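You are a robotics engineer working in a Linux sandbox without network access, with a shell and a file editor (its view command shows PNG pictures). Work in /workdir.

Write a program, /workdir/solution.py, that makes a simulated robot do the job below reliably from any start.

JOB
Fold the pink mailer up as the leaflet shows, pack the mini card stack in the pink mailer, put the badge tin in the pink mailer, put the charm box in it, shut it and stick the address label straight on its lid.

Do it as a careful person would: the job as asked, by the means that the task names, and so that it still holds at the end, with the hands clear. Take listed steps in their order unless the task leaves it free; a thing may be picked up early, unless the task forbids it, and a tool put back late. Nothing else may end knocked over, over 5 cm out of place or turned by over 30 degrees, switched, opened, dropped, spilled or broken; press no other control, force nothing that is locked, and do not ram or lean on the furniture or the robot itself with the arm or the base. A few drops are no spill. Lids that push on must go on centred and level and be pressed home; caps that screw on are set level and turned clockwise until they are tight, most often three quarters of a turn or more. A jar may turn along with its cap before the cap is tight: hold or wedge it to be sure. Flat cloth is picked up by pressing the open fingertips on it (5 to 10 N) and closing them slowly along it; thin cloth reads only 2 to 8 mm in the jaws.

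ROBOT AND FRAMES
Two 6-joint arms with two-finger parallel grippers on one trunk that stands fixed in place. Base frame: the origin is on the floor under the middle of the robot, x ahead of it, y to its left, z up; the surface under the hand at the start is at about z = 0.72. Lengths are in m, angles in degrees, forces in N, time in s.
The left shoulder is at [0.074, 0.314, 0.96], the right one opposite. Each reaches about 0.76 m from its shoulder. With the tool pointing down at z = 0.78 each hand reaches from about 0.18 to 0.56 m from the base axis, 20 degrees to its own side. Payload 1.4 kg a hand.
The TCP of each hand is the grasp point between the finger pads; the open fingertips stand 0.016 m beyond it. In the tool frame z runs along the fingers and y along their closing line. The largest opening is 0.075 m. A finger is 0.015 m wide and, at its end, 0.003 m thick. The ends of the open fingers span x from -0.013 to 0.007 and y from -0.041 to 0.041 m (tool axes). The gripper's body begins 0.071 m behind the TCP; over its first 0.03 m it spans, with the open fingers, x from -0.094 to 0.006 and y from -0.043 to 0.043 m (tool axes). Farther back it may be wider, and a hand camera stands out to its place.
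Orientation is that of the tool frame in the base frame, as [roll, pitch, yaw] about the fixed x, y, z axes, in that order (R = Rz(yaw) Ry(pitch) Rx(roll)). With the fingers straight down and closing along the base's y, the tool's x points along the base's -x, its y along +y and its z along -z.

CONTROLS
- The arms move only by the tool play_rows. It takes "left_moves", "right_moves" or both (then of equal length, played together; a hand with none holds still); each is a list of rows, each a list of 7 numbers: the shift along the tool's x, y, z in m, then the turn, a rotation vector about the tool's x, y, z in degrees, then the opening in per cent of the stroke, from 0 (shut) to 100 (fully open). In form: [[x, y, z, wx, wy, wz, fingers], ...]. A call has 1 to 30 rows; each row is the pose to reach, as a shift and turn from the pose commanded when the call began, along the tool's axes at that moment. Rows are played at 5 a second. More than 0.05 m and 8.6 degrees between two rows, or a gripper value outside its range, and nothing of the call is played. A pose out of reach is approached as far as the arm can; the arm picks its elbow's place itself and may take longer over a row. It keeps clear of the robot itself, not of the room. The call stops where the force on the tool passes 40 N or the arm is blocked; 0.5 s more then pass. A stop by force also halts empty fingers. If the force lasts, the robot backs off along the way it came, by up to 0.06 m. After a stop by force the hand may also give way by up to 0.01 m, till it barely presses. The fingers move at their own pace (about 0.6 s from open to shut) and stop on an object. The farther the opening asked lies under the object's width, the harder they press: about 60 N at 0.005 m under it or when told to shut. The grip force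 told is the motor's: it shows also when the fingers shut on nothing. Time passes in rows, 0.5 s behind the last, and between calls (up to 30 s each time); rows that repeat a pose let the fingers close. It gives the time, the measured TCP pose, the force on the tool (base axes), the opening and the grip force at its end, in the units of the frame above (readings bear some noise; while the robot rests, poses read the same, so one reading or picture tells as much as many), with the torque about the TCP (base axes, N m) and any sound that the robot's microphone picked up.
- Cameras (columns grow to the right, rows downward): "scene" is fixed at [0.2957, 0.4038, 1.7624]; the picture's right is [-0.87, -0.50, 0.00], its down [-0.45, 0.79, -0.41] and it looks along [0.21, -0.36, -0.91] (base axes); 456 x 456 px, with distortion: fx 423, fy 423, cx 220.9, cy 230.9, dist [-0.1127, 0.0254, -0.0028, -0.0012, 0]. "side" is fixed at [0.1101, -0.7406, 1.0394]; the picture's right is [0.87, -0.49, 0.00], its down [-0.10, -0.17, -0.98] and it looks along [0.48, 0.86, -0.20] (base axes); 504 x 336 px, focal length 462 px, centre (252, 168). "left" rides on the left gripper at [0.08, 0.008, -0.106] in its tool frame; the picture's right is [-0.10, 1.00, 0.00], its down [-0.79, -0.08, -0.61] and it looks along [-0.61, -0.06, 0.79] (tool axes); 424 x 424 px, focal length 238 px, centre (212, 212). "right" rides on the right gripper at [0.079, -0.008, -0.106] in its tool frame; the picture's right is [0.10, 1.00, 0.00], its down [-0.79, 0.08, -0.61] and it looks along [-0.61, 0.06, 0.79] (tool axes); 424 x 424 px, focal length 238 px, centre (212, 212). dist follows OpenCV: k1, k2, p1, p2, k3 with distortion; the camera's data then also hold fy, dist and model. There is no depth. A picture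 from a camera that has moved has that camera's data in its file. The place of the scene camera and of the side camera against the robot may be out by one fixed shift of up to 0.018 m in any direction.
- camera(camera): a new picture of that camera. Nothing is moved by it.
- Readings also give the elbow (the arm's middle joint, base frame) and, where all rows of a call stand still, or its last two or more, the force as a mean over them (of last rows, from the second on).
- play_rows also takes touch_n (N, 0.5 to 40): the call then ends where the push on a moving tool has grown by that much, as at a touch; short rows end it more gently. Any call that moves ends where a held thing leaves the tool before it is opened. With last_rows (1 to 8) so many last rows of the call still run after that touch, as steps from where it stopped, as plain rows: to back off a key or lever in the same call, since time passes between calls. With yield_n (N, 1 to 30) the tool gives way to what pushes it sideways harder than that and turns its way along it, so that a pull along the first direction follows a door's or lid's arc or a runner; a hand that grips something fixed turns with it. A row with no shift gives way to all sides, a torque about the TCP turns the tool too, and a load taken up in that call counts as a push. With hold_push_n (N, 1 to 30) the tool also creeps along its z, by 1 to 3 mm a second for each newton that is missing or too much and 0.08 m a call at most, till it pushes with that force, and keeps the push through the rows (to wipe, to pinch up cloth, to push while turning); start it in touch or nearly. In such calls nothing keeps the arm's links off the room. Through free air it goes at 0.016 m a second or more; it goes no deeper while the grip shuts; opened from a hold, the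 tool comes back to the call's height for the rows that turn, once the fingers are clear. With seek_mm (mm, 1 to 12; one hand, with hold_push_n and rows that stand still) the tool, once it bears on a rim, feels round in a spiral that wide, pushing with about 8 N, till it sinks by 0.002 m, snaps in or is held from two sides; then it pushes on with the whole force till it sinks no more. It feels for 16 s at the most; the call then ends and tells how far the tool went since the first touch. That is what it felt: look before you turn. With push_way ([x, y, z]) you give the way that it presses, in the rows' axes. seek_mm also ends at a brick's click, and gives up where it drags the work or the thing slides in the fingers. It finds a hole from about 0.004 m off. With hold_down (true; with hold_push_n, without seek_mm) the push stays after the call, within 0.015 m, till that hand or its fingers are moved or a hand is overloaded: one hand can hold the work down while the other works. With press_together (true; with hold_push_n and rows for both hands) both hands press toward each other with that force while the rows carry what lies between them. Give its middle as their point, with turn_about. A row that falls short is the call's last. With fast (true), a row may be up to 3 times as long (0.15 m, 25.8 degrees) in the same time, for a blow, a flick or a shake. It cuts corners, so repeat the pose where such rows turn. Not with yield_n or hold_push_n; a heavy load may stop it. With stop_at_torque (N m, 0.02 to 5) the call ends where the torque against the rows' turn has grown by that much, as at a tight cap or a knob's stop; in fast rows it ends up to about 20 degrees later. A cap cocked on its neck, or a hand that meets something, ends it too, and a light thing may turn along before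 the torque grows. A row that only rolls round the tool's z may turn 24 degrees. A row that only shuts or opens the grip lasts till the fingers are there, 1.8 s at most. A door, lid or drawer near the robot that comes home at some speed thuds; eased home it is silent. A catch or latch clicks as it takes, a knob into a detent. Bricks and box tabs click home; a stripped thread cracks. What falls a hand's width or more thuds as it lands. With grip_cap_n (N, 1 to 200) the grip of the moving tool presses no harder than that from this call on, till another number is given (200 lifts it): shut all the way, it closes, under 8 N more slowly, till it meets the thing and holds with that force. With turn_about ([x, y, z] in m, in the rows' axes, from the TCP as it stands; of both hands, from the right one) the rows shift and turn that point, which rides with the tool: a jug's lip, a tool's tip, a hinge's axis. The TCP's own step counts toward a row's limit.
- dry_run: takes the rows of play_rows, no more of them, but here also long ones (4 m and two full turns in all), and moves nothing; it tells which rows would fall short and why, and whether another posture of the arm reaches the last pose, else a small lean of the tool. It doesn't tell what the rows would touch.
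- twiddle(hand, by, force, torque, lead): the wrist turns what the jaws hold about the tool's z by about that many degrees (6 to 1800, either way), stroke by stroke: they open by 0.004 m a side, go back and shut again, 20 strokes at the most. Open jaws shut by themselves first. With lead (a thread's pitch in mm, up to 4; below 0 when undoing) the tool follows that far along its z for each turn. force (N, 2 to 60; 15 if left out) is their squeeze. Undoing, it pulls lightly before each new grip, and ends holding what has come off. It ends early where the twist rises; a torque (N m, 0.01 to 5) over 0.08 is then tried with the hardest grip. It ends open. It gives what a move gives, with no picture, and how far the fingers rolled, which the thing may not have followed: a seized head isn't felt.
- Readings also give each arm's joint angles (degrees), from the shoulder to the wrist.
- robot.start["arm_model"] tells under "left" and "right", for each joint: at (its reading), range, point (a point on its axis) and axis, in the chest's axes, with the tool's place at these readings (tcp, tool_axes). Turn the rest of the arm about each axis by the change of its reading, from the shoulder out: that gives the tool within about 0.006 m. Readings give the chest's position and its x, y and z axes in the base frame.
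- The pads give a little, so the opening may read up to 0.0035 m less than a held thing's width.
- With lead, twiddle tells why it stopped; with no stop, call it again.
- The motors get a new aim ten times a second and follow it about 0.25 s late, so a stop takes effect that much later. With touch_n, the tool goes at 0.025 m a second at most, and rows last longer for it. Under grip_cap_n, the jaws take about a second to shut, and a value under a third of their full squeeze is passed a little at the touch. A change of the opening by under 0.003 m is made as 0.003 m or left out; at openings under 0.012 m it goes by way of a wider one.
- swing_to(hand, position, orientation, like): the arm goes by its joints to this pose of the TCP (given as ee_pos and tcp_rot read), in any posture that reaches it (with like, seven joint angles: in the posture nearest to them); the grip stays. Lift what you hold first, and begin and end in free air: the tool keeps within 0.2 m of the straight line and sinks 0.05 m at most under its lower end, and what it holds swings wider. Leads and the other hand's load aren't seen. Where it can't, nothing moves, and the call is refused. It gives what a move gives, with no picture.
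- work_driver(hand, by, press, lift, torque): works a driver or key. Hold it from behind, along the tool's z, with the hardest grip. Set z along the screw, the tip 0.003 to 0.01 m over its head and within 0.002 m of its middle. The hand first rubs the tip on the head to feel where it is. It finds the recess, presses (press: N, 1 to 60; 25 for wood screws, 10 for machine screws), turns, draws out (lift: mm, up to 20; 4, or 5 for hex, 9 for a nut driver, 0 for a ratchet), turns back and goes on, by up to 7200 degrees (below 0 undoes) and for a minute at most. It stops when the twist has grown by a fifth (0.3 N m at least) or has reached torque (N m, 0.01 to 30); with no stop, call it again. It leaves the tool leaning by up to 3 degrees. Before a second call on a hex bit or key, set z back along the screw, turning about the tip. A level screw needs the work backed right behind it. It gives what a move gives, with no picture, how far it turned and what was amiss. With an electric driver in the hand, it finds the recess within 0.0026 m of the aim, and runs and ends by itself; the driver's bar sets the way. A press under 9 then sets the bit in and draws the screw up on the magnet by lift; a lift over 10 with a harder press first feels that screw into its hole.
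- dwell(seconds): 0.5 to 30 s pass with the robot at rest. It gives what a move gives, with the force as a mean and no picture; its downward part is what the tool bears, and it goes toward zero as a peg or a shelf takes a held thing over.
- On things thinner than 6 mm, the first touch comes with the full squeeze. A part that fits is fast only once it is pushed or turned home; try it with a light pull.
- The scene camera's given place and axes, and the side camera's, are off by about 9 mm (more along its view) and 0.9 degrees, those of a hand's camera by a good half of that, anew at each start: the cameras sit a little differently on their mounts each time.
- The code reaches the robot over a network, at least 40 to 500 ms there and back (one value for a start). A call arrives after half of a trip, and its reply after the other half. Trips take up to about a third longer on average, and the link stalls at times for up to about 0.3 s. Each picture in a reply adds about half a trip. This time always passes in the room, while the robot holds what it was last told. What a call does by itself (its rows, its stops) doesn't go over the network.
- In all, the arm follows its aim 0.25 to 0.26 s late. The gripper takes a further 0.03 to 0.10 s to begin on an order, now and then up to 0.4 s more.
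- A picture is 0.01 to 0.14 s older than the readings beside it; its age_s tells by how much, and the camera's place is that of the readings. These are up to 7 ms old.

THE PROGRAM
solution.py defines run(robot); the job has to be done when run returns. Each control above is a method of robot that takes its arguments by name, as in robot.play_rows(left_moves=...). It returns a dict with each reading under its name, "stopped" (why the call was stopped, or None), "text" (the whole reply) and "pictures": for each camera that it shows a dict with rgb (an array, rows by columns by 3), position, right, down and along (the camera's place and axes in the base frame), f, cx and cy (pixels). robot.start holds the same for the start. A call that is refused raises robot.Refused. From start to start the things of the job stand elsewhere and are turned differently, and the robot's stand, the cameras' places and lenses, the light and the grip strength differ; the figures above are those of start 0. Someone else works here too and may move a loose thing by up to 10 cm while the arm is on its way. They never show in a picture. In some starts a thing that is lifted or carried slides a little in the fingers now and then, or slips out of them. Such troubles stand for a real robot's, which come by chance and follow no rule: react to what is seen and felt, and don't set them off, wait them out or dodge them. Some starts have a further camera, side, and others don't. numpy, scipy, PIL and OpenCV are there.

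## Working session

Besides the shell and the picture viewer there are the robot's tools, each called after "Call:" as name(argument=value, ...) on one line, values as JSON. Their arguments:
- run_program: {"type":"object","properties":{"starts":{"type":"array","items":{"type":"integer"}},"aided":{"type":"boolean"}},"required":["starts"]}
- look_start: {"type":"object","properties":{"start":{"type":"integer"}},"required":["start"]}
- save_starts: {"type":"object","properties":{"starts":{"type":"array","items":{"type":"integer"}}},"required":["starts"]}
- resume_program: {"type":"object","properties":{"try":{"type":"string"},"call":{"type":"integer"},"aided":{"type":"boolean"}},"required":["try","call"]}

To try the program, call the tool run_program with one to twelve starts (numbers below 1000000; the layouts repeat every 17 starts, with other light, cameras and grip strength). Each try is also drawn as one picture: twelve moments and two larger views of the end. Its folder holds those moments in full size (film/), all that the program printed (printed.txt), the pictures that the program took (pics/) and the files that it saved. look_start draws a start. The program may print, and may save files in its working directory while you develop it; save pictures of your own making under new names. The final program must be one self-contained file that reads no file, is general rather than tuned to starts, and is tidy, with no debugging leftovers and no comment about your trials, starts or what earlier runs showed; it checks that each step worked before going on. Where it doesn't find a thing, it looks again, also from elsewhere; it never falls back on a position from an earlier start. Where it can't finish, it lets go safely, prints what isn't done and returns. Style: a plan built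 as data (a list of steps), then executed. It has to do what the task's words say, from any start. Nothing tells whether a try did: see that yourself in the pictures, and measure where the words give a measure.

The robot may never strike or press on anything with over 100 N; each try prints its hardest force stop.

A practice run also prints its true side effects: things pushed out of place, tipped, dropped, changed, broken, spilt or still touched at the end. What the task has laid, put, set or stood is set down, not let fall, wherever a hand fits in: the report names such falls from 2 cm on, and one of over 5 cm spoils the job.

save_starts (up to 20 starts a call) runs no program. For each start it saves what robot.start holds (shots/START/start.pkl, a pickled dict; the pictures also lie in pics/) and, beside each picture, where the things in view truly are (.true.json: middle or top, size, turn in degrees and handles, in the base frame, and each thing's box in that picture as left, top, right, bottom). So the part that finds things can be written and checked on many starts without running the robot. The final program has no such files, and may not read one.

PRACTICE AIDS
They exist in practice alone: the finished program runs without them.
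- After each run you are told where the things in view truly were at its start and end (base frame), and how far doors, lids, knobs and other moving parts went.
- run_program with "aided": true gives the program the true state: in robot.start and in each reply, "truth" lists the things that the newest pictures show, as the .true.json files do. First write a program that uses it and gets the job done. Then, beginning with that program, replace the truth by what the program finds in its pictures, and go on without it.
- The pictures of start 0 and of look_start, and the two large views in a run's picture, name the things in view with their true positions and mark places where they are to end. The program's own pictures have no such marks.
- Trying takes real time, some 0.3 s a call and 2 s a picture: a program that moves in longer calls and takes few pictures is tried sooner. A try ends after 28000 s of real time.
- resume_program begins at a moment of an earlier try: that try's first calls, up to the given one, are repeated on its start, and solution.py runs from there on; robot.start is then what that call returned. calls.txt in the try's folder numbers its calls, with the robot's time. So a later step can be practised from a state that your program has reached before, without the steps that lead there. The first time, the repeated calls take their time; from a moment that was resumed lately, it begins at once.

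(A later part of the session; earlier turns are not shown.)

View /workdir/v/a.png

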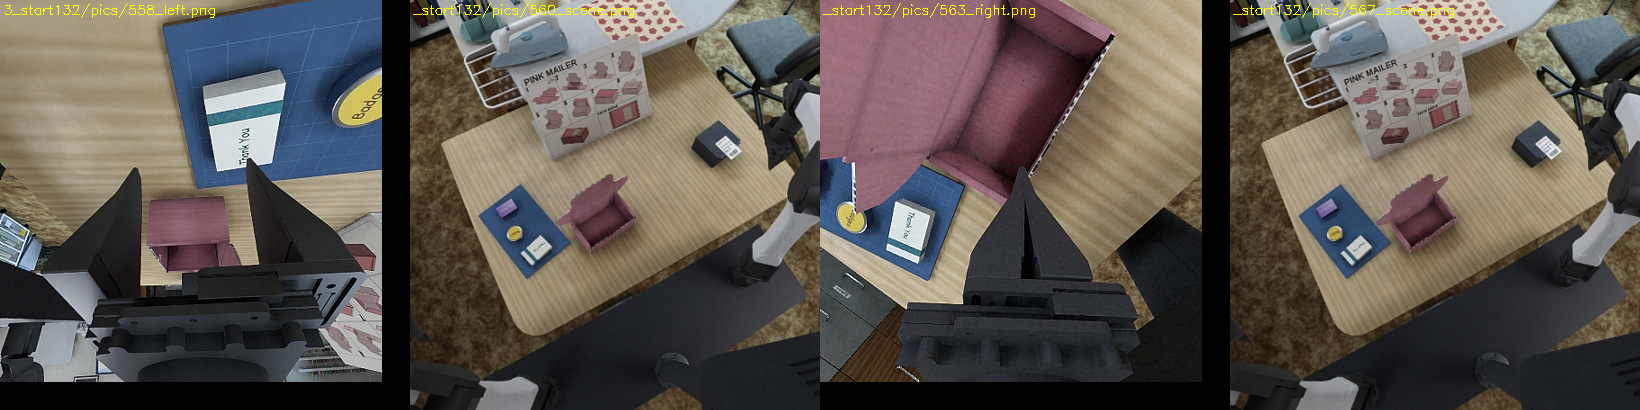

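```bash
cd /workdir; grep -n "^EASY\|^Work\|HARD =" src/*.py; grep -n "^def easiest" -A14 src/f_fold.py; grep -n "^def following" -A8 src/f_fold.py; grep -n "^def remoteness" -A6 src/*.py;  grep -n "^def flat_pose" -A6 src/*.py; grep -n "^def place_of" -A5 src/*.py; grep -n "^def heading_of" -A5 src/*.py; grep -n "^class Block" -A16 src/*.py; grep -n "^def look" -A28 src/d_see.py; grep -n "    def distance" -A14 src/*.py | tail -18; cat dev/ck.py dev/full.sh; ls runs | grep ^052 | tr '\n' ' '; ls dev
```

```text
src/f_fold.py:3:Work = namedtuple("Work", "effort side stages pin mailer")
src/f_fold.py:4:EASY, HARD = 35.0, 90.0
137:def easiest(planner, options):
138-    """Some work, planned with whichever of these options makes it easiest; None if none makes it possible."""
139-    works = []
140-    for option in options:
141-        with suppress(Trouble):
142-            works.append(planner(option))
143-        if works and works[-1].effort < EASY:
144-            break
145-    return min(works, key=lambda work: work.effort, default=None)
146-
147-
148-def following(cell, stages, planned):
149-    """Stages moved along with the mailer, which stood at `planned` when they were made."""
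150-    motion = cell.mailer.pose @ inv(planned.pose)
151-    if np.linalg.norm(apply(motion, planned.pose[:3, 3]) - planned.pose[:3, 3]) > 20 or abs(heading_of(motion)) > 8:
148:def following(cell, stages, planned):
149-    """Stages moved along with the mailer, which stood at `planned` when they were made."""
150-    motion = cell.mailer.pose @ inv(planned.pose)
151-    if np.linalg.norm(apply(motion, planned.pose[:3, 3]) - planned.pose[:3, 3]) > 20 or abs(heading_of(motion)) > 8:
152-        raise Trouble("the mailer has moved")
153-    return [stage._replace(poses=motion @ stage.poses, mailer=stage.mailer.folded({}, motion @ stage.mailer.pose)) for stage in stages]
154-
155-
156-def hold(cell, side, stage):
src/f_fold.py:221:def remoteness(start, goal):
src/f_fold.py-222-    """How far one pose on the table is from another, counting a degree as three millimetres."""
src/f_fold.py-223-    return np.linalg.norm(np.r_[(goal - start)[:2, 3], 3 * wrap(heading_of(goal) - heading_of(start))])
src/f_fold.py-224-
src/f_fold.py-225-
src/f_fold.py-226-def drawn(mailer, spot, goal):
src/f_fold.py-227-    """How near to a goal one pull at a spot brings the flat mailer; off its middle, a pull also turns it."""
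src/a_geom.py:98:def flat_pose(x, y, heading, z=TABLE):
src/a_geom.py-99-    return shift(x, y, z) @ turn(2, heading)
src/a_geom.py-100-
src/a_geom.py-101-
src/a_geom.py-102-def camera_pose(picture):
src/a_geom.py-103-    pose = shift(*1000 * np.array(picture["position"]))
src/a_geom.py-104-    pose[:3, :3] = Rotation.from_matrix(np.transpose([picture["right"], picture["down"], picture["along"]])).as_matrix()
src/f_fold.py:212:def place_of(pose):
src/f_fold.py-213-    return np.r_[pose[:2, 3], heading_of(pose)]
src/f_fold.py-214-
src/f_fold.py-215-
src/f_fold.py-216-def between(start, goal, share):
src/f_fold.py-217-    """A pose on the table part of the way from one to another."""
src/a_geom.py:108:def heading_of(pose):
src/a_geom.py-109-    return atan(pose[1, 0], pose[0, 0])
src/a_geom.py-110-
src/a_geom.py-111-
src/a_geom.py-112-def attitude(fin, toward=0.0, lean=0.0):
src/a_geom.py-113-    """Fingers down with the gripper's body toward `fin`, then tipped by `lean` toward `toward`."""
src/a_geom.py:201:class Block:
src/a_geom.py-202-    """An upright box that the arms have to keep clear of."""
src/a_geom.py-203-
src/a_geom.py-204-    def __init__(self, pose, size):
src/a_geom.py-205-        self.pose, self.size = pose, np.asarray(size, float)
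src/a_geom.py-206-
src/a_geom.py-207-    def distance(self, points):
src/a_geom.py-208-        """How far points lie from the box; inside it, how far they would have to go sideways to leave it, as less than nothing."""
src/a_geom.py-209-        beyond = np.moveaxis(np.abs((points - self.pose[:3, 3]) @ self.pose[:3, :3]) - self.size / 2, -1, 0).copy()
src/a_geom.py-210-        return np.linalg.norm(np.maximum(beyond, 0), axis=0) + np.minimum(beyond[:2].max(0), 0) * (beyond[2] < 0)
383:def look(cell, side=None, choices=(), moved=14.0):
384-    """Bring the model of the mailer up to date with a new picture, and give that picture.
385-
386-    `choices` are lists of ways in which parts of it may be folded. If it is not where it was, it is looked for.
387-    """
388-    picture = photograph(cell, side)
389-    if not take_in(cell, picture, cell.mailer, choices, moved, 3.0 if side else 0.7):
390-        scene = photograph(cell) if side else picture
391-        guesses = (search(scene, cell.mailer, *ranges) for ranges in ((0, 0), (130, 36), (200, 100)))
392-        if any(take_in(cell, scene, guess, choices, 14.0, 0.7) for guess in guesses):
393-            if side:
394-                take_in(cell, picture, cell.mailer, choices, 8.0, 3.0)
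395-        elif sum((agreement(each, cell.mailer, reach=5) - 0.4).sum() for each in (picture, scene)) < 0:
396-            raise Trouble("the mailer is not made out")
397-    return picture
398-
399-
400-def overlooking(cell, side, point, distances, toward=(0, 0, -1)):
401-    """A pose from which a hand's camera looks at a point, as nearly in this direction as there is room."""
402-    sights = ATTITUDES[:, :3, :3] @ LINE_OF_SIGHT @ unit(vec(*toward))
403-    return viewing(cell, side, point, distances, ATTITUDES[sights > cos(45)], 60 * (1 - sights[sights > cos(45)]))
404-
405-
406-def overviews(cell):
407-    """Pictures of the table: first the scene camera's, then those of the hands' cameras from several places."""
408-    cell.park_both()
409-    yield photograph(cell)
410-    for side in SIDE:
411-        for y in (400, 200, 0):
src/a_geom.py-193-        nearest = np.full(points.shape[:-1], np.inf)
src/a_geom.py-194-        for name, frame in self.frames().items():
src/a_geom.py-195-            if name not in without:
src/a_geom.py-196-                local = (points - frame[:3, 3]) @ frame[:3, :3]
src/a_geom.py-197-                nearest = np.minimum(nearest, np.hypot(np.maximum(beside(name, local), 0), local[..., 2]))
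src/a_geom.py-198-        return nearest - CARD / 2
src/a_geom.py-199-
src/a_geom.py-200-
src/a_geom.py-201-class Block:
src/a_geom.py-202-    """An upright box that the arms have to keep clear of."""
src/a_geom.py-203-
src/a_geom.py-204-    def __init__(self, pose, size):
src/a_geom.py-205-        self.pose, self.size = pose, np.asarray(size, float)
src/a_geom.py-206-
src/a_geom.py:207:    def distance(self, points):
src/a_geom.py-208-        """How far points lie from the box; inside it, how far they would have to go sideways to leave it, as less than nothing."""
src/a_geom.py-209-        beyond = np.moveaxis(np.abs((points - self.pose[:3, 3]) @ self.pose[:3, :3]) - self.size / 2, -1, 0).copy()
src/a_geom.py-210-        return np.linalg.norm(np.maximum(beyond, 0), axis=0) + np.minimum(beyond[:2].max(0), 0) * (beyond[2] < 0)
"""load a checkpoint of a real run into a planner-only cell"""
import sys,os,glob,pickle,numpy as np
sys.path.insert(0,os.path.dirname(os.path.abspath(__file__)))
def prog():
    src=''.join(open(f).read()+'\n\n' for f in sorted(glob.glob('/workdir/src/[a-k]_*.py')))
    G={'say':lambda *a:None,'__name__':'sol'}; exec(compile(src,'sol','exec'),G); return {k:v for k,v in G.items() if not k.startswith('__')}
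def load(G,run,start,step=None,before=None):
    fs=sorted(glob.glob(f'/workdir/runs/{run}_start{start}/ck_*.pkl')); ds=[pickle.load(open(f,'rb')) for f in fs]
    d=[x for x in ds if x['step']==step][-1] if step else [x for x in ds if x['n']<before][-1]
    blank=pickle.load(open(f'/workdir/shots/{start%17}/start.pkl','rb')); c=G['Cell'](type('R',(),{'start':blank}))
    arms=d.pop('arms'); m=d.pop('mailer'); c.blocks={k:G['Block'](*v) for k,v in d.pop('blocks').items()}; c.__dict__.update(d); c.mailer=G['Mailer'](*m)
    for k in c.arms: c.arms[k].__dict__.update(arms[k])
    return c
#!/bin/bash
# full.sh "G-dict" layouts... : whole flow on the mock, 2 at a time; logs in /tmp/full_N.txt
cd /workdir; G=$1; shift
printf "%s\n" "$@" | xargs -P2 -I{} sh -c "timeout ${T:-270} python3 dev/loc2.py {} x_dev.py y1.py film=0 \"G=$G\" mu_table=.45 mu_finger=.7 > /tmp/full_{}.txt 2>&1"
for l in "$@"; do echo -n "$l: "; awk '/^>>/{s=$0; sub(/>> /,"",s); sub(/ \[.*/,"",s)} /slide [0-9]/{n++} /TROUBLE/{t=$0; sub(/ *TROUBLE /,"",t); gsub(/the /,"",t); printf "[%s: %s] ", s, substr(t,1,40)} /SOUND/{printf "<%s> ", s} /Error/{print} / done /{t1=$2} /^near/{h=$0; sub(/.*hits/,"",h)} END{print "END",s,t1,"slides",n}' /tmp/full_$l.txt | tr -d "'"; done
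052_start102 052_start22 052_start24 052_start26 052_start29 052_start37 052_start42 052_start45 052_start47 052_start49 052_start50 052_start55 arm.py
box.sh
bx.sh
c1.py
c2.py
c3.py
c4.py
c5.py
c6.py
c7.py
c8.py
cal.pkl
cal2.pkl
ck.py
d1.py
d2.py
e1.py
e10.py
e11.py
e12.py
e13.py
e14.py
e2.py
e3.py
e4.py
e5.py
e6.py
e7.py
e8.py
e9.py
e_tmp.py
ear1.py
ed.py
ev.py
f1.py
f2.py
f3.py
f4.py
f_fold_047.py
f_fold_050.py
f_fold_051.py
f_fold_plough.py
full.sh
g1.py
g2.py
g3.py
kin.py
lg.sh
lib0.py
lib1.py
lib2.py
lib3.py
lk.py
loc.py
loc2.py
m.sh
m1.py
mk.py
mk2.py
o.sh
out.txt
p.sh
p1.py
p2.py
places.pkl
plan.py
r2.py
rl.py
roll.sh
s1.py
s2.py
s3.py
see.py
shut.sh
sim.py
sl.sh
src_051
src_052
src_053
src_053pre
src_054
src_pre_tidy
st.sh
t1.py
t2.py
t3.py
t4.py
t5.py
t6.py
t7.py
t8.py
t9.py
top.py
tow1.py
tr.sh
wl.py
```

```bash
cd /workdir; cat dev/full.py 2>/dev/null | head -120; grep -n "locate\|survey\|def \|item" dev/mock.py | head -80
```

```text
grep: dev/mock.py: No such file or directory
```

```bash
cd /workdir; cat dev/loc2.py; grep -n -i "item" dev/sim.py | head -40; cat src/y1.py; grep -n "locate\|survey\|seek\|spot" src/x_dev.py; grep -n "places\[\|spot(\|seek(" src/h_label.py src/f_fold.py src/d_see.py; diff -rq dev/src_054 src | head
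```

```text
"""python3 dev/loc2.py START file... [k=v]: run src on the mock; film -> v/a.png"""
import sys,os; sys.path.insert(0,os.path.dirname(__file__))
from sim import *
from mk2 import source
def program(start,*files):
    os.makedirs('/tmp/l_start%s'%start,exist_ok=True); os.chdir('/tmp/l_start%s'%start)
    G={'__name__':'sol'}; open('sol.py','w').write(source(files)); exec(compile(source(files),'/tmp/l_start%s/sol.py'%start,'exec'),G); G['say']=print; return G
def report(s): print('near',s.near,'hits',sorted(set((a[0]+a.split('_',1)[1],b) for a,b in s.hits if not(a.split('_')[1][0]=='f' and a[-1]=='0' and b.replace('_',' ') in list(PAN)+['table']))))
if __name__=='__main__':
    kw={a.split('=')[0]:eval(a.split('=',1)[1]) for a in sys.argv if '=' in a}; film=kw.pop('film',1); eye=kw.pop('eye',None); win=kw.pop('win',None); over=kw.pop('G',{}); log=kw.pop('log',None)
    s=Sim(int(sys.argv[1])%17,**kw); G=program(sys.argv[1],*[a for a in sys.argv[2:] if '=' not in a]); G.update(over); s.filming=film; s.log=log
    if eye: s.eye=eye
    try: G['run'](s)
    finally:
        report(s)
        if s.film: s.sheet(HERE+'/../v/a.png',s.film[int(win[0]/film):int(win[1]/film)] if win else None)
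47:    def __init__(s,layout=6,pose=None,err=0,seed=0,mu_table=0.6,mu_card=0.4,mu_finger=1.0,items=True):
81:        s.items=[]
83:            if items and n in TR:
84:                t=TR[n]; z=np.array(t['size'])/2; s.items.append(n)
105:        s.cams={c:{k:v for k,v in S['pictures'][c].items() if k!='rgb'} for c in('scene','side') if c in S['pictures']}
112:        for n,v in a.items():
136:                t=s.truth()[0]; print('  t%.1f'%D.time,(np.array(t['centre'])*1e3).round(0),round(t['yaw']+90),t['tilt'],' '.join(''.join(w[0] for w in n.split())+'=%.0f'%a for n,a in s.ang().items() if abs(a)>3),' '.join('%s:%s=%.0f'%(sh(a),sh(b),v) for (a,b),v in s.contacts().items()))
142:        return {k:round(v,1) for k,v in o.items() if v>least}
155:        for n,k in[('pink mailer','base')]+[(n,n) for n in s.items]:
157:        for n,a in s.ang().items():
177:        for h,v in rows.items():
184:            for h,v in rows.items():
189:                for h,(q0,q1) in qs.items(): s.aim[h]=q0+a*(q1-q0)
275:    s.sheet(HERE+'/../v/a.png',[a,s.view(),s.view((-90,10,.9)),s.view((180,85,.6))]); print(time.time()-t, {k:round(v) for k,v in s.ang().items()})
def variant(c): pass
117:real_locate=locate
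121:def locate(p,thing,near,ranges,least=.4):
127:    L=Least(); pose=real_locate(p,thing,near,ranges,L); t=c.truth.get(name)
src/h_label.py:11:        expected, centre = cell.places[name], apply(cell.places[name], vec(0, 0, THINGS[name].size[2]))
src/h_label.py:13:        spot(cell, side, name)
src/h_label.py:14:        if remoteness(expected, cell.places[name]) < 45:
src/h_label.py:28:    cost, label = (yaw / 8) ** 2 + ((pitch - 30) / 8) ** 2, cell.places[LABEL] @ shift(z=FEEDER_TOP)
src/h_label.py:84:    gripped = inv(take[2].poses) @ cell.places[LABEL] @ shift(z=FEEDER_TOP) @ LABEL_GRIP
src/f_fold.py:310:    gaps.append(apply(inv(cell.places["table's edge"]) @ poses, worked)[..., 0].min(-1) - 10)
src/f_fold.py:326:    return flat_pose(*places[best])
src/f_fold.py:335:        if costs[i] < costs.min() + 45 and all(remoteness(pose, flat_pose(*places[i])) > 32 for pose in chosen):
src/f_fold.py:336:            chosen.append(flat_pose(*places[i]))
Files dev/src_054/a_geom.py and src/a_geom.py differ
Files dev/src_054/b_arm.py and src/b_arm.py differ
Files dev/src_054/c_cell.py and src/c_cell.py differ
Files dev/src_054/d_see.py and src/d_see.py differ
Files dev/src_054/e_things.py and src/e_things.py differ
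Files dev/src_054/f_fold.py and src/f_fold.py differ
Files dev/src_054/g_pack.py and src/g_pack.py differ
Files dev/src_054/h_label.py and src/h_label.py differ
Files dev/src_054/k_plan.py and src/k_plan.py differ
Files dev/src_054/x_dev.py and src/x_dev.py differ
```

```bash
cd /workdir; sed -n 95,150p src/x_dev.py; sed -n 1,22p src/h_label.py; sed -n 47,60p dev/sim.py | cut -c1-220; sed -n 78,112p dev/sim.py | cut -c1-260; sed -n 150,160p dev/sim.py | cut -c1-260; ls src; for f in src/y*.py; do wc -l $f; done | tail -30
```

```text
    def observe(s,tag='',*a,**k):
        if not s.mock: s.call('camera',camera='scene')
        guess=s.mailer; true=s.true_mailer()
        s.mailer=Mailer(true.pose,{**(guess.angles if guess else {}),**{n:a for n,a in true.angles.items() if n in s.fresh}}); s.show(tag)
    def play(s,tracks,**o):
        f=sys._getframe(1)
        while f.f_code.co_name in('play','move','follow','insist','persist','follow_braced','<lambda>'): f=f.f_back
        try: Cell.play(s,tracks,**o)
        finally:
            if VERBOSE and f.f_code.co_name!='travel': s.show(f'{f.f_code.co_name}:{f.f_lineno-f.f_code.co_firstlineno}',next(iter(tracks)))
real_follow=follow_mailer
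def follow_mailer(p,m,*a):
    st=real_follow(p,m,*a); CELL.looked(p,st,agreement(p,st)); return st
real_look=look
def look(c,side=None,choices=(),moved=14.0):
    if c.mock and not CALIBRATE: c.cheat(); return None
    try: d=real_look(c,side,choices,moved)
    except Trouble: say('   LOOK FAILED'); raise
    t=c.true_mailer(); e=six_of(inv(t.pose)@c.mailer.pose); bad={n:a for n,a in t.angles.items() if n in c.fresh and abs(a-c.mailer.angles[n])>8}
    if bad: say('   WRONG',{short(n):(round(c.mailer.angles[n]),a) for n,a in bad.items()})
    if np.abs(e).max()>7: say('   WRONG',e)
    return d
real_locate=locate
class Least:
    __array_ufunc__=None
    def __lt__(s,r): s.rating=float(r); return True
def locate(p,thing,near,ranges,least=.4):
    c=CELL; name=([n for n in THINGS if THINGS[n] is thing]+['bare'])[0]
    if c.mock:
        if name=='bare': return near
        t=c.truth[name]; h=heading_of(near)
        return flat_pose(1000*t['centre'][0],1000*t['centre'][1],h+wrap(t['yaw']+90*(name==LABEL)-h,180)*(ranges[2]>0),near[2,3])
    L=Least(); pose=real_locate(p,thing,near,ranges,L); t=c.truth.get(name)
    if c.step or L.rating<=least: say(f'   found #{c.n}',name,round(L.rating,2),'/',least,np.r_[(inv(c.G)@pose)[:2,3]-1000*np.array(t['centre'][:2]),wrap(heading_of(inv(c.G)@pose)-t['yaw']-90*(name==LABEL),180)] if t else six_of(inv(near)@pose)[[0,1,5]])
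    return pose if L.rating>least else None
def things(s):
    B=inv(s.true_mailer().pose)@s.G
    say('   things',*[f"{short(n)}{apply(B,1000*np.array(t['centre'])).round()} {wrap(t['yaw']+heading_of(B),180):.0f}/{t['tilt']:.0f}" for n,t in s.truth.items() if n in ITEMS+(LABEL,)])
Dev.things=things
real_find=find_everything
def find_everything(s):
    if s.mock and not CALIBRATE:
        s.cheat()
        for k in SIDE: s.park(k)
        for n,(P,) in pickle.load(open('/workdir/dev/places.pkl','rb'))[s.robot.layout].items(): note_place(s,n,P)
        s.robot.set(**SET); s.wait(.5); s.cheat(); s.station=SQUARE if FROM>11 else ASKEW; return
    real_find(s); s.G=s.mailer.pose@inv(s.true_mailer().pose)
    for n in THINGS:
        t=s.truth.get(n); P=s.places.get(n)
        if t: say('   ',n,np.r_[(inv(s.G)@P)[:2,3]-1000*np.array(t['centre'][:2]),wrap(heading_of(P)-t['yaw']-90*(n=='address label'),180)])
    say('G',six_of(inv(s.true_mailer().pose)@s.G@s.true_mailer().pose))
real_perform=perform
def perform(c,step):
    say('>>',step.name,'[%.0f min, cpu %.0f s]'%((time.time()-T0)/60,time.process_time())); t=time.time()
    if time.time()-T0>LIMIT*60: raise TimeoutError('time')
    try: real_perform(c,step)
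# ---------------------------------------------------------------- labelling

LABEL = "address label"
LABEL_GRIP = shift(14 - LABEL_LENGTH / 2)
BARE_LABEL = Thing([Face(("white", "paper"), *rim(oblong(LABEL_LENGTH, LABEL_WIDTH), 0))], (0, 0, 0), 0, None)


def examine(cell, side, name, distance=200):
    """Bring a hand's camera over a thing and find its place there."""
    for _ in range(3):
        expected, centre = cell.places[name], apply(cell.places[name], vec(0, 0, THINGS[name].size[2]))
        cell.travel(side, overlooking(cell, side, centre, (distance, distance + 40)), OPEN)
        spot(cell, side, name)
        if remoteness(expected, cell.places[name]) < 45:
            return
    raise Trouble(f"the {name} does not stay where it was seen")


def label_place(mailer):
    """Where the leaflet shows the label on the lid."""
    return mailer.frames()["lid"] @ shift(HALF_DEPTH, -19, -CARD / 2) @ turn(1, 180)

    def __init__(s,layout=6,pose=None,err=0,seed=0,mu_table=0.6,mu_card=0.4,mu_finger=1.0,items=True):
        s.layout=layout; s.S0=S=pickle.load(open(f'{HERE}/../shots/{layout}/start.pkl','rb')); s.T0=TR=truth_of(layout); s.rng=np.random.default_rng(seed)
        s.ch={h:Chain(S['arm_model'][h],np.array(S['chest position'])) for h in H}
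        m=TR['pink mailer']; x,y,az=pose or (m['centre'][0],m['centre'][1],m['yaw']+90)
        meshes=[]; s.col={}
        def mesh(n,v): meshes.append(f'<mesh name="{n}" vertex="{f(v)}"/>'); return n
        def body(n):
            par,(u,v),tn,poly,L=PAN[n]; k=n.replace(' ','_')
            g=mesh(k,[(a/1e3,b/1e3,z) for a,b in poly for z in(-T/2,T/2)])
            kids=''.join(body(c) for c in PAN if PAN[c][0]==n)
            geo=f'<geom name="{k}" class="card" type="mesh" mesh="{g}"/>'
            if len(poly)==4 and 'inner' not in n: geo=f'<geom name="{k}" class="card" type="box" pos="{(poly[0][0]+poly[1][0])/2e3} 0 0" size="{(poly[1][0]-poly[0][0])/2e3} {poly[2][1]/1e3} {T/2}"/>'
            if 'inner' in n: geo+=f'<geom name="{k}_tab" class="card" type="box" pos=".0622 0 0" size=".0018 .0095 {T/2}"/>'
            if par is None: geo=''.join(f'<geom name="base{i or ""}" class="card" type="box" pos="{(a+b)/2e3} {(c+d)/2e3} 0" size="{abs(b-a)/2e3} {abs(d-c)/2e3} {T/2}"/>' for i,(a,b,c,d) in enumerate([(-51.5,51.5,-79.2,7
        room='<geom name="table" class="room" type="box" pos=".65 0 .7" size=".6 .9 .02" rgba=".72 .6 .42 1"/><geom name="beam" class="room" type="box" pos=".055 0 .85" size=".11 .4 .025" rgba=".2 .2 .2 1"/>'
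        if 'address label' in TR:
            l=TR['address label']; room+=f'<body pos="{f(l["centre"][:2])} .757" euler="0 0 {l["yaw"]+90}"><geom name="feeder" class="room" type="box" pos=".044 0 0" size=".06 .059 .037" rgba=".2 .22 .25 1"/><geom name="label" contype="0" conaffinity="0" class
        s.items=[]
        for n,c in(('mini card stack','.9 .9 .85'),('badge tin','.9 .75 .1'),('charm box','.4 .2 .6')):
            if items and n in TR:
                t=TR[n]; z=np.array(t['size'])/2; s.items.append(n)
                g=f'type="cylinder" size="{z[0]} {z[2]}"' if 'tin' in n else f'type="box" size="{f(z)}"'
                room+=f'<geom class="room" type="box" pos="{f(t["centre"][:2])} .723" euler="0 0 {t["yaw"]}" size=".055 .05 .003" rgba=".15 .25 .45 1"/><body name="{n}" pos="{f(t["centre"])}" euler="0 0 {t["yaw"]}"><freejoint/><geom name="{n}" {g} mass=".04" c
        ex=''.join(f'<exclude body1="{a}" body2="{b}"/>' for a,b in[('back_wall','left_lid_wing'),('back_wall','right_lid_wing'),('left_outer_wall','left_inner_wall'),('right_outer_wall','right_inner_wall')])
        xml=f'''<mujoco><option timestep="{DT}" integrator="implicitfast" cone="elliptic" impratio="20"><flag multiccd="enable"/></option>
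        <default><geom solref="{SOLREF} 1" solimp=".99 .999 .0003" condim="3"/>
        <default class="card"><geom density="{110*HEAVY}" contype="2" conaffinity="7" friction="{mu_card}" rgba=".88 .6 .7 1"/></default>
        <default class="room"><geom contype="1" conaffinity="6" friction="{mu_table}"/></default>
        <default class="arm"><geom contype="4" conaffinity="3" friction="{mu_finger} .005" condim="4" mass="0" rgba=".15 .15 .16 1"/></default></default>
        <worldbody>{room}{body('base')}{arms}</worldbody><asset>{''.join(meshes)}</asset><contact>{ex}</contact><equality>{eq}</equality><actuator>{act}</actuator></mujoco>'''
        s.m=M=mj.MjModel.from_xml_string(xml); s.d=D=mj.MjData(M)
        for n in PAN: M.body_invweight0[M.body(n.replace(' ','_')).id]*=STIFF
        s.hn=[n for n in PAN if n!='base']; s.hq=np.array([M.joint(n.replace(' ','_')).qposadr[0] for n in s.hn]); s.rest=np.zeros(len(s.hn)); s.mx=np.full(len(s.hn),7.); s.My=np.array([PAN[n][4] for n in s.hn])*1e-3*float(os.environ.get('MY',1)); s.hj=np.arra
        M.dof_frictionloss[M.jnt_dofadr[s.hj]]=.1*s.My; M.dof_damping[M.jnt_dofadr[s.hj]]=.06*s.My; s.peak=float(os.environ.get('PEAK',0))
        s.qa={h:np.array([M.joint(f'{h}{i}').qposadr[0] for i in range(6)]) for h in H}
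        s.off={h:s.rng.normal(size=6)*err*A(.3,.4,.6,1.2,1.2,1.5) for h in H}
        s.aim={h:s.ch[h].at.copy() for h in H}; s.flt={h:s.aim[h].copy() for h in H}; s.cmd={h:s.ch[h].fk(s.aim[h]) for h in H}; s.g={h:100. for h in H}; s.gf=dict(s.g); s.cap={h:60 for h in H}
        for h in H:
            D.qpos[s.qa[h]]=np.radians(s.off[h])
            for sg in(1,-1): D.joint(f'{h}_f{sg}').qpos=.0375
        s.latched=set(); s.hits={}; s.n=0; s.film=[]; s.filming=0; s.near={}; s.verbose=True; s.polys=None
        s.cams={c:{k:v for k,v in S['pictures'][c].items() if k!='rgb'} for c in('scene','side') if c in S['pictures']}
        s.step(0.1); s.start=s.reply(); s.start['arm_model']=S['arm_model']; s.start['pictures']={h:s.cam(h,False) for h in H}; s.render=True
    # state
    def snap(s): return pickle.dumps(({k:getattr(s,k) for k in('rest','mx','aim','flt','cmd','g','gf','cap','latched','n')},s.d.qpos.copy(),s.d.qvel.copy(),s.d.time))
    def load(s,b):
        k,q,v,t=pickle.loads(b); s.__dict__.update(k); s.d.qpos[:]=q; s.d.qvel[:]=v; s.d.time=t; s.m.qpos_spring[s.hq]=np.radians(s.rest); mj.mj_forward(s.m,s.d); s.step(.02); s.start=s.reply(); s.start['arm_model']=s.S0['arm_model']
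    def set(s,**a):
        for n,v in a.items():
            d=mj.mj_geomDistance(M,s.d,a,b,.1,None)
            if 0!=d<best[0]: best=(round(d,3),M.geom(a).name,M.geom(b).name)
        return best
    def truth(s):
        D=s.d; o=[]
        for n,k in[('pink mailer','base')]+[(n,n) for n in s.items]:
            b=D.body(k); R=b.xmat.reshape(3,3); o.append({'name':n,'centre':b.xpos.round(4).tolist(),'yaw':round(np.degrees(np.arctan2(R[1,0],R[0,0]))-(90 if k=='base' else 0),1),'tilt':round(np.degrees(np.arccos(min(1,R[2,2]))),1),'size':s.T0[n]['size']})
        for n,a in s.ang().items():
            b=D.body(n.replace(' ','_')); o.append({'name':'pink mailer '+n,'now':round(a,1),'pivot':b.xpos.round(4).tolist(),'axis':(-b.xmat.reshape(3,3)[:,1]).round(3).tolist(),'centre':b.xipos.round(4).tolist()})
        if 'address label' in s.T0: o.append(s.T0['address label'])
        return o
a_geom.py
b_arm.py
c_cell.py
d_see.py
e_things.py
f_fold.py
g_pack.py
h_label.py
k_plan.py
x_dev.py
y1.py
y2.py
y3.py
y4.py
1 src/y1.py
3 src/y2.py
39 src/y3.py
8 src/y4.py
```

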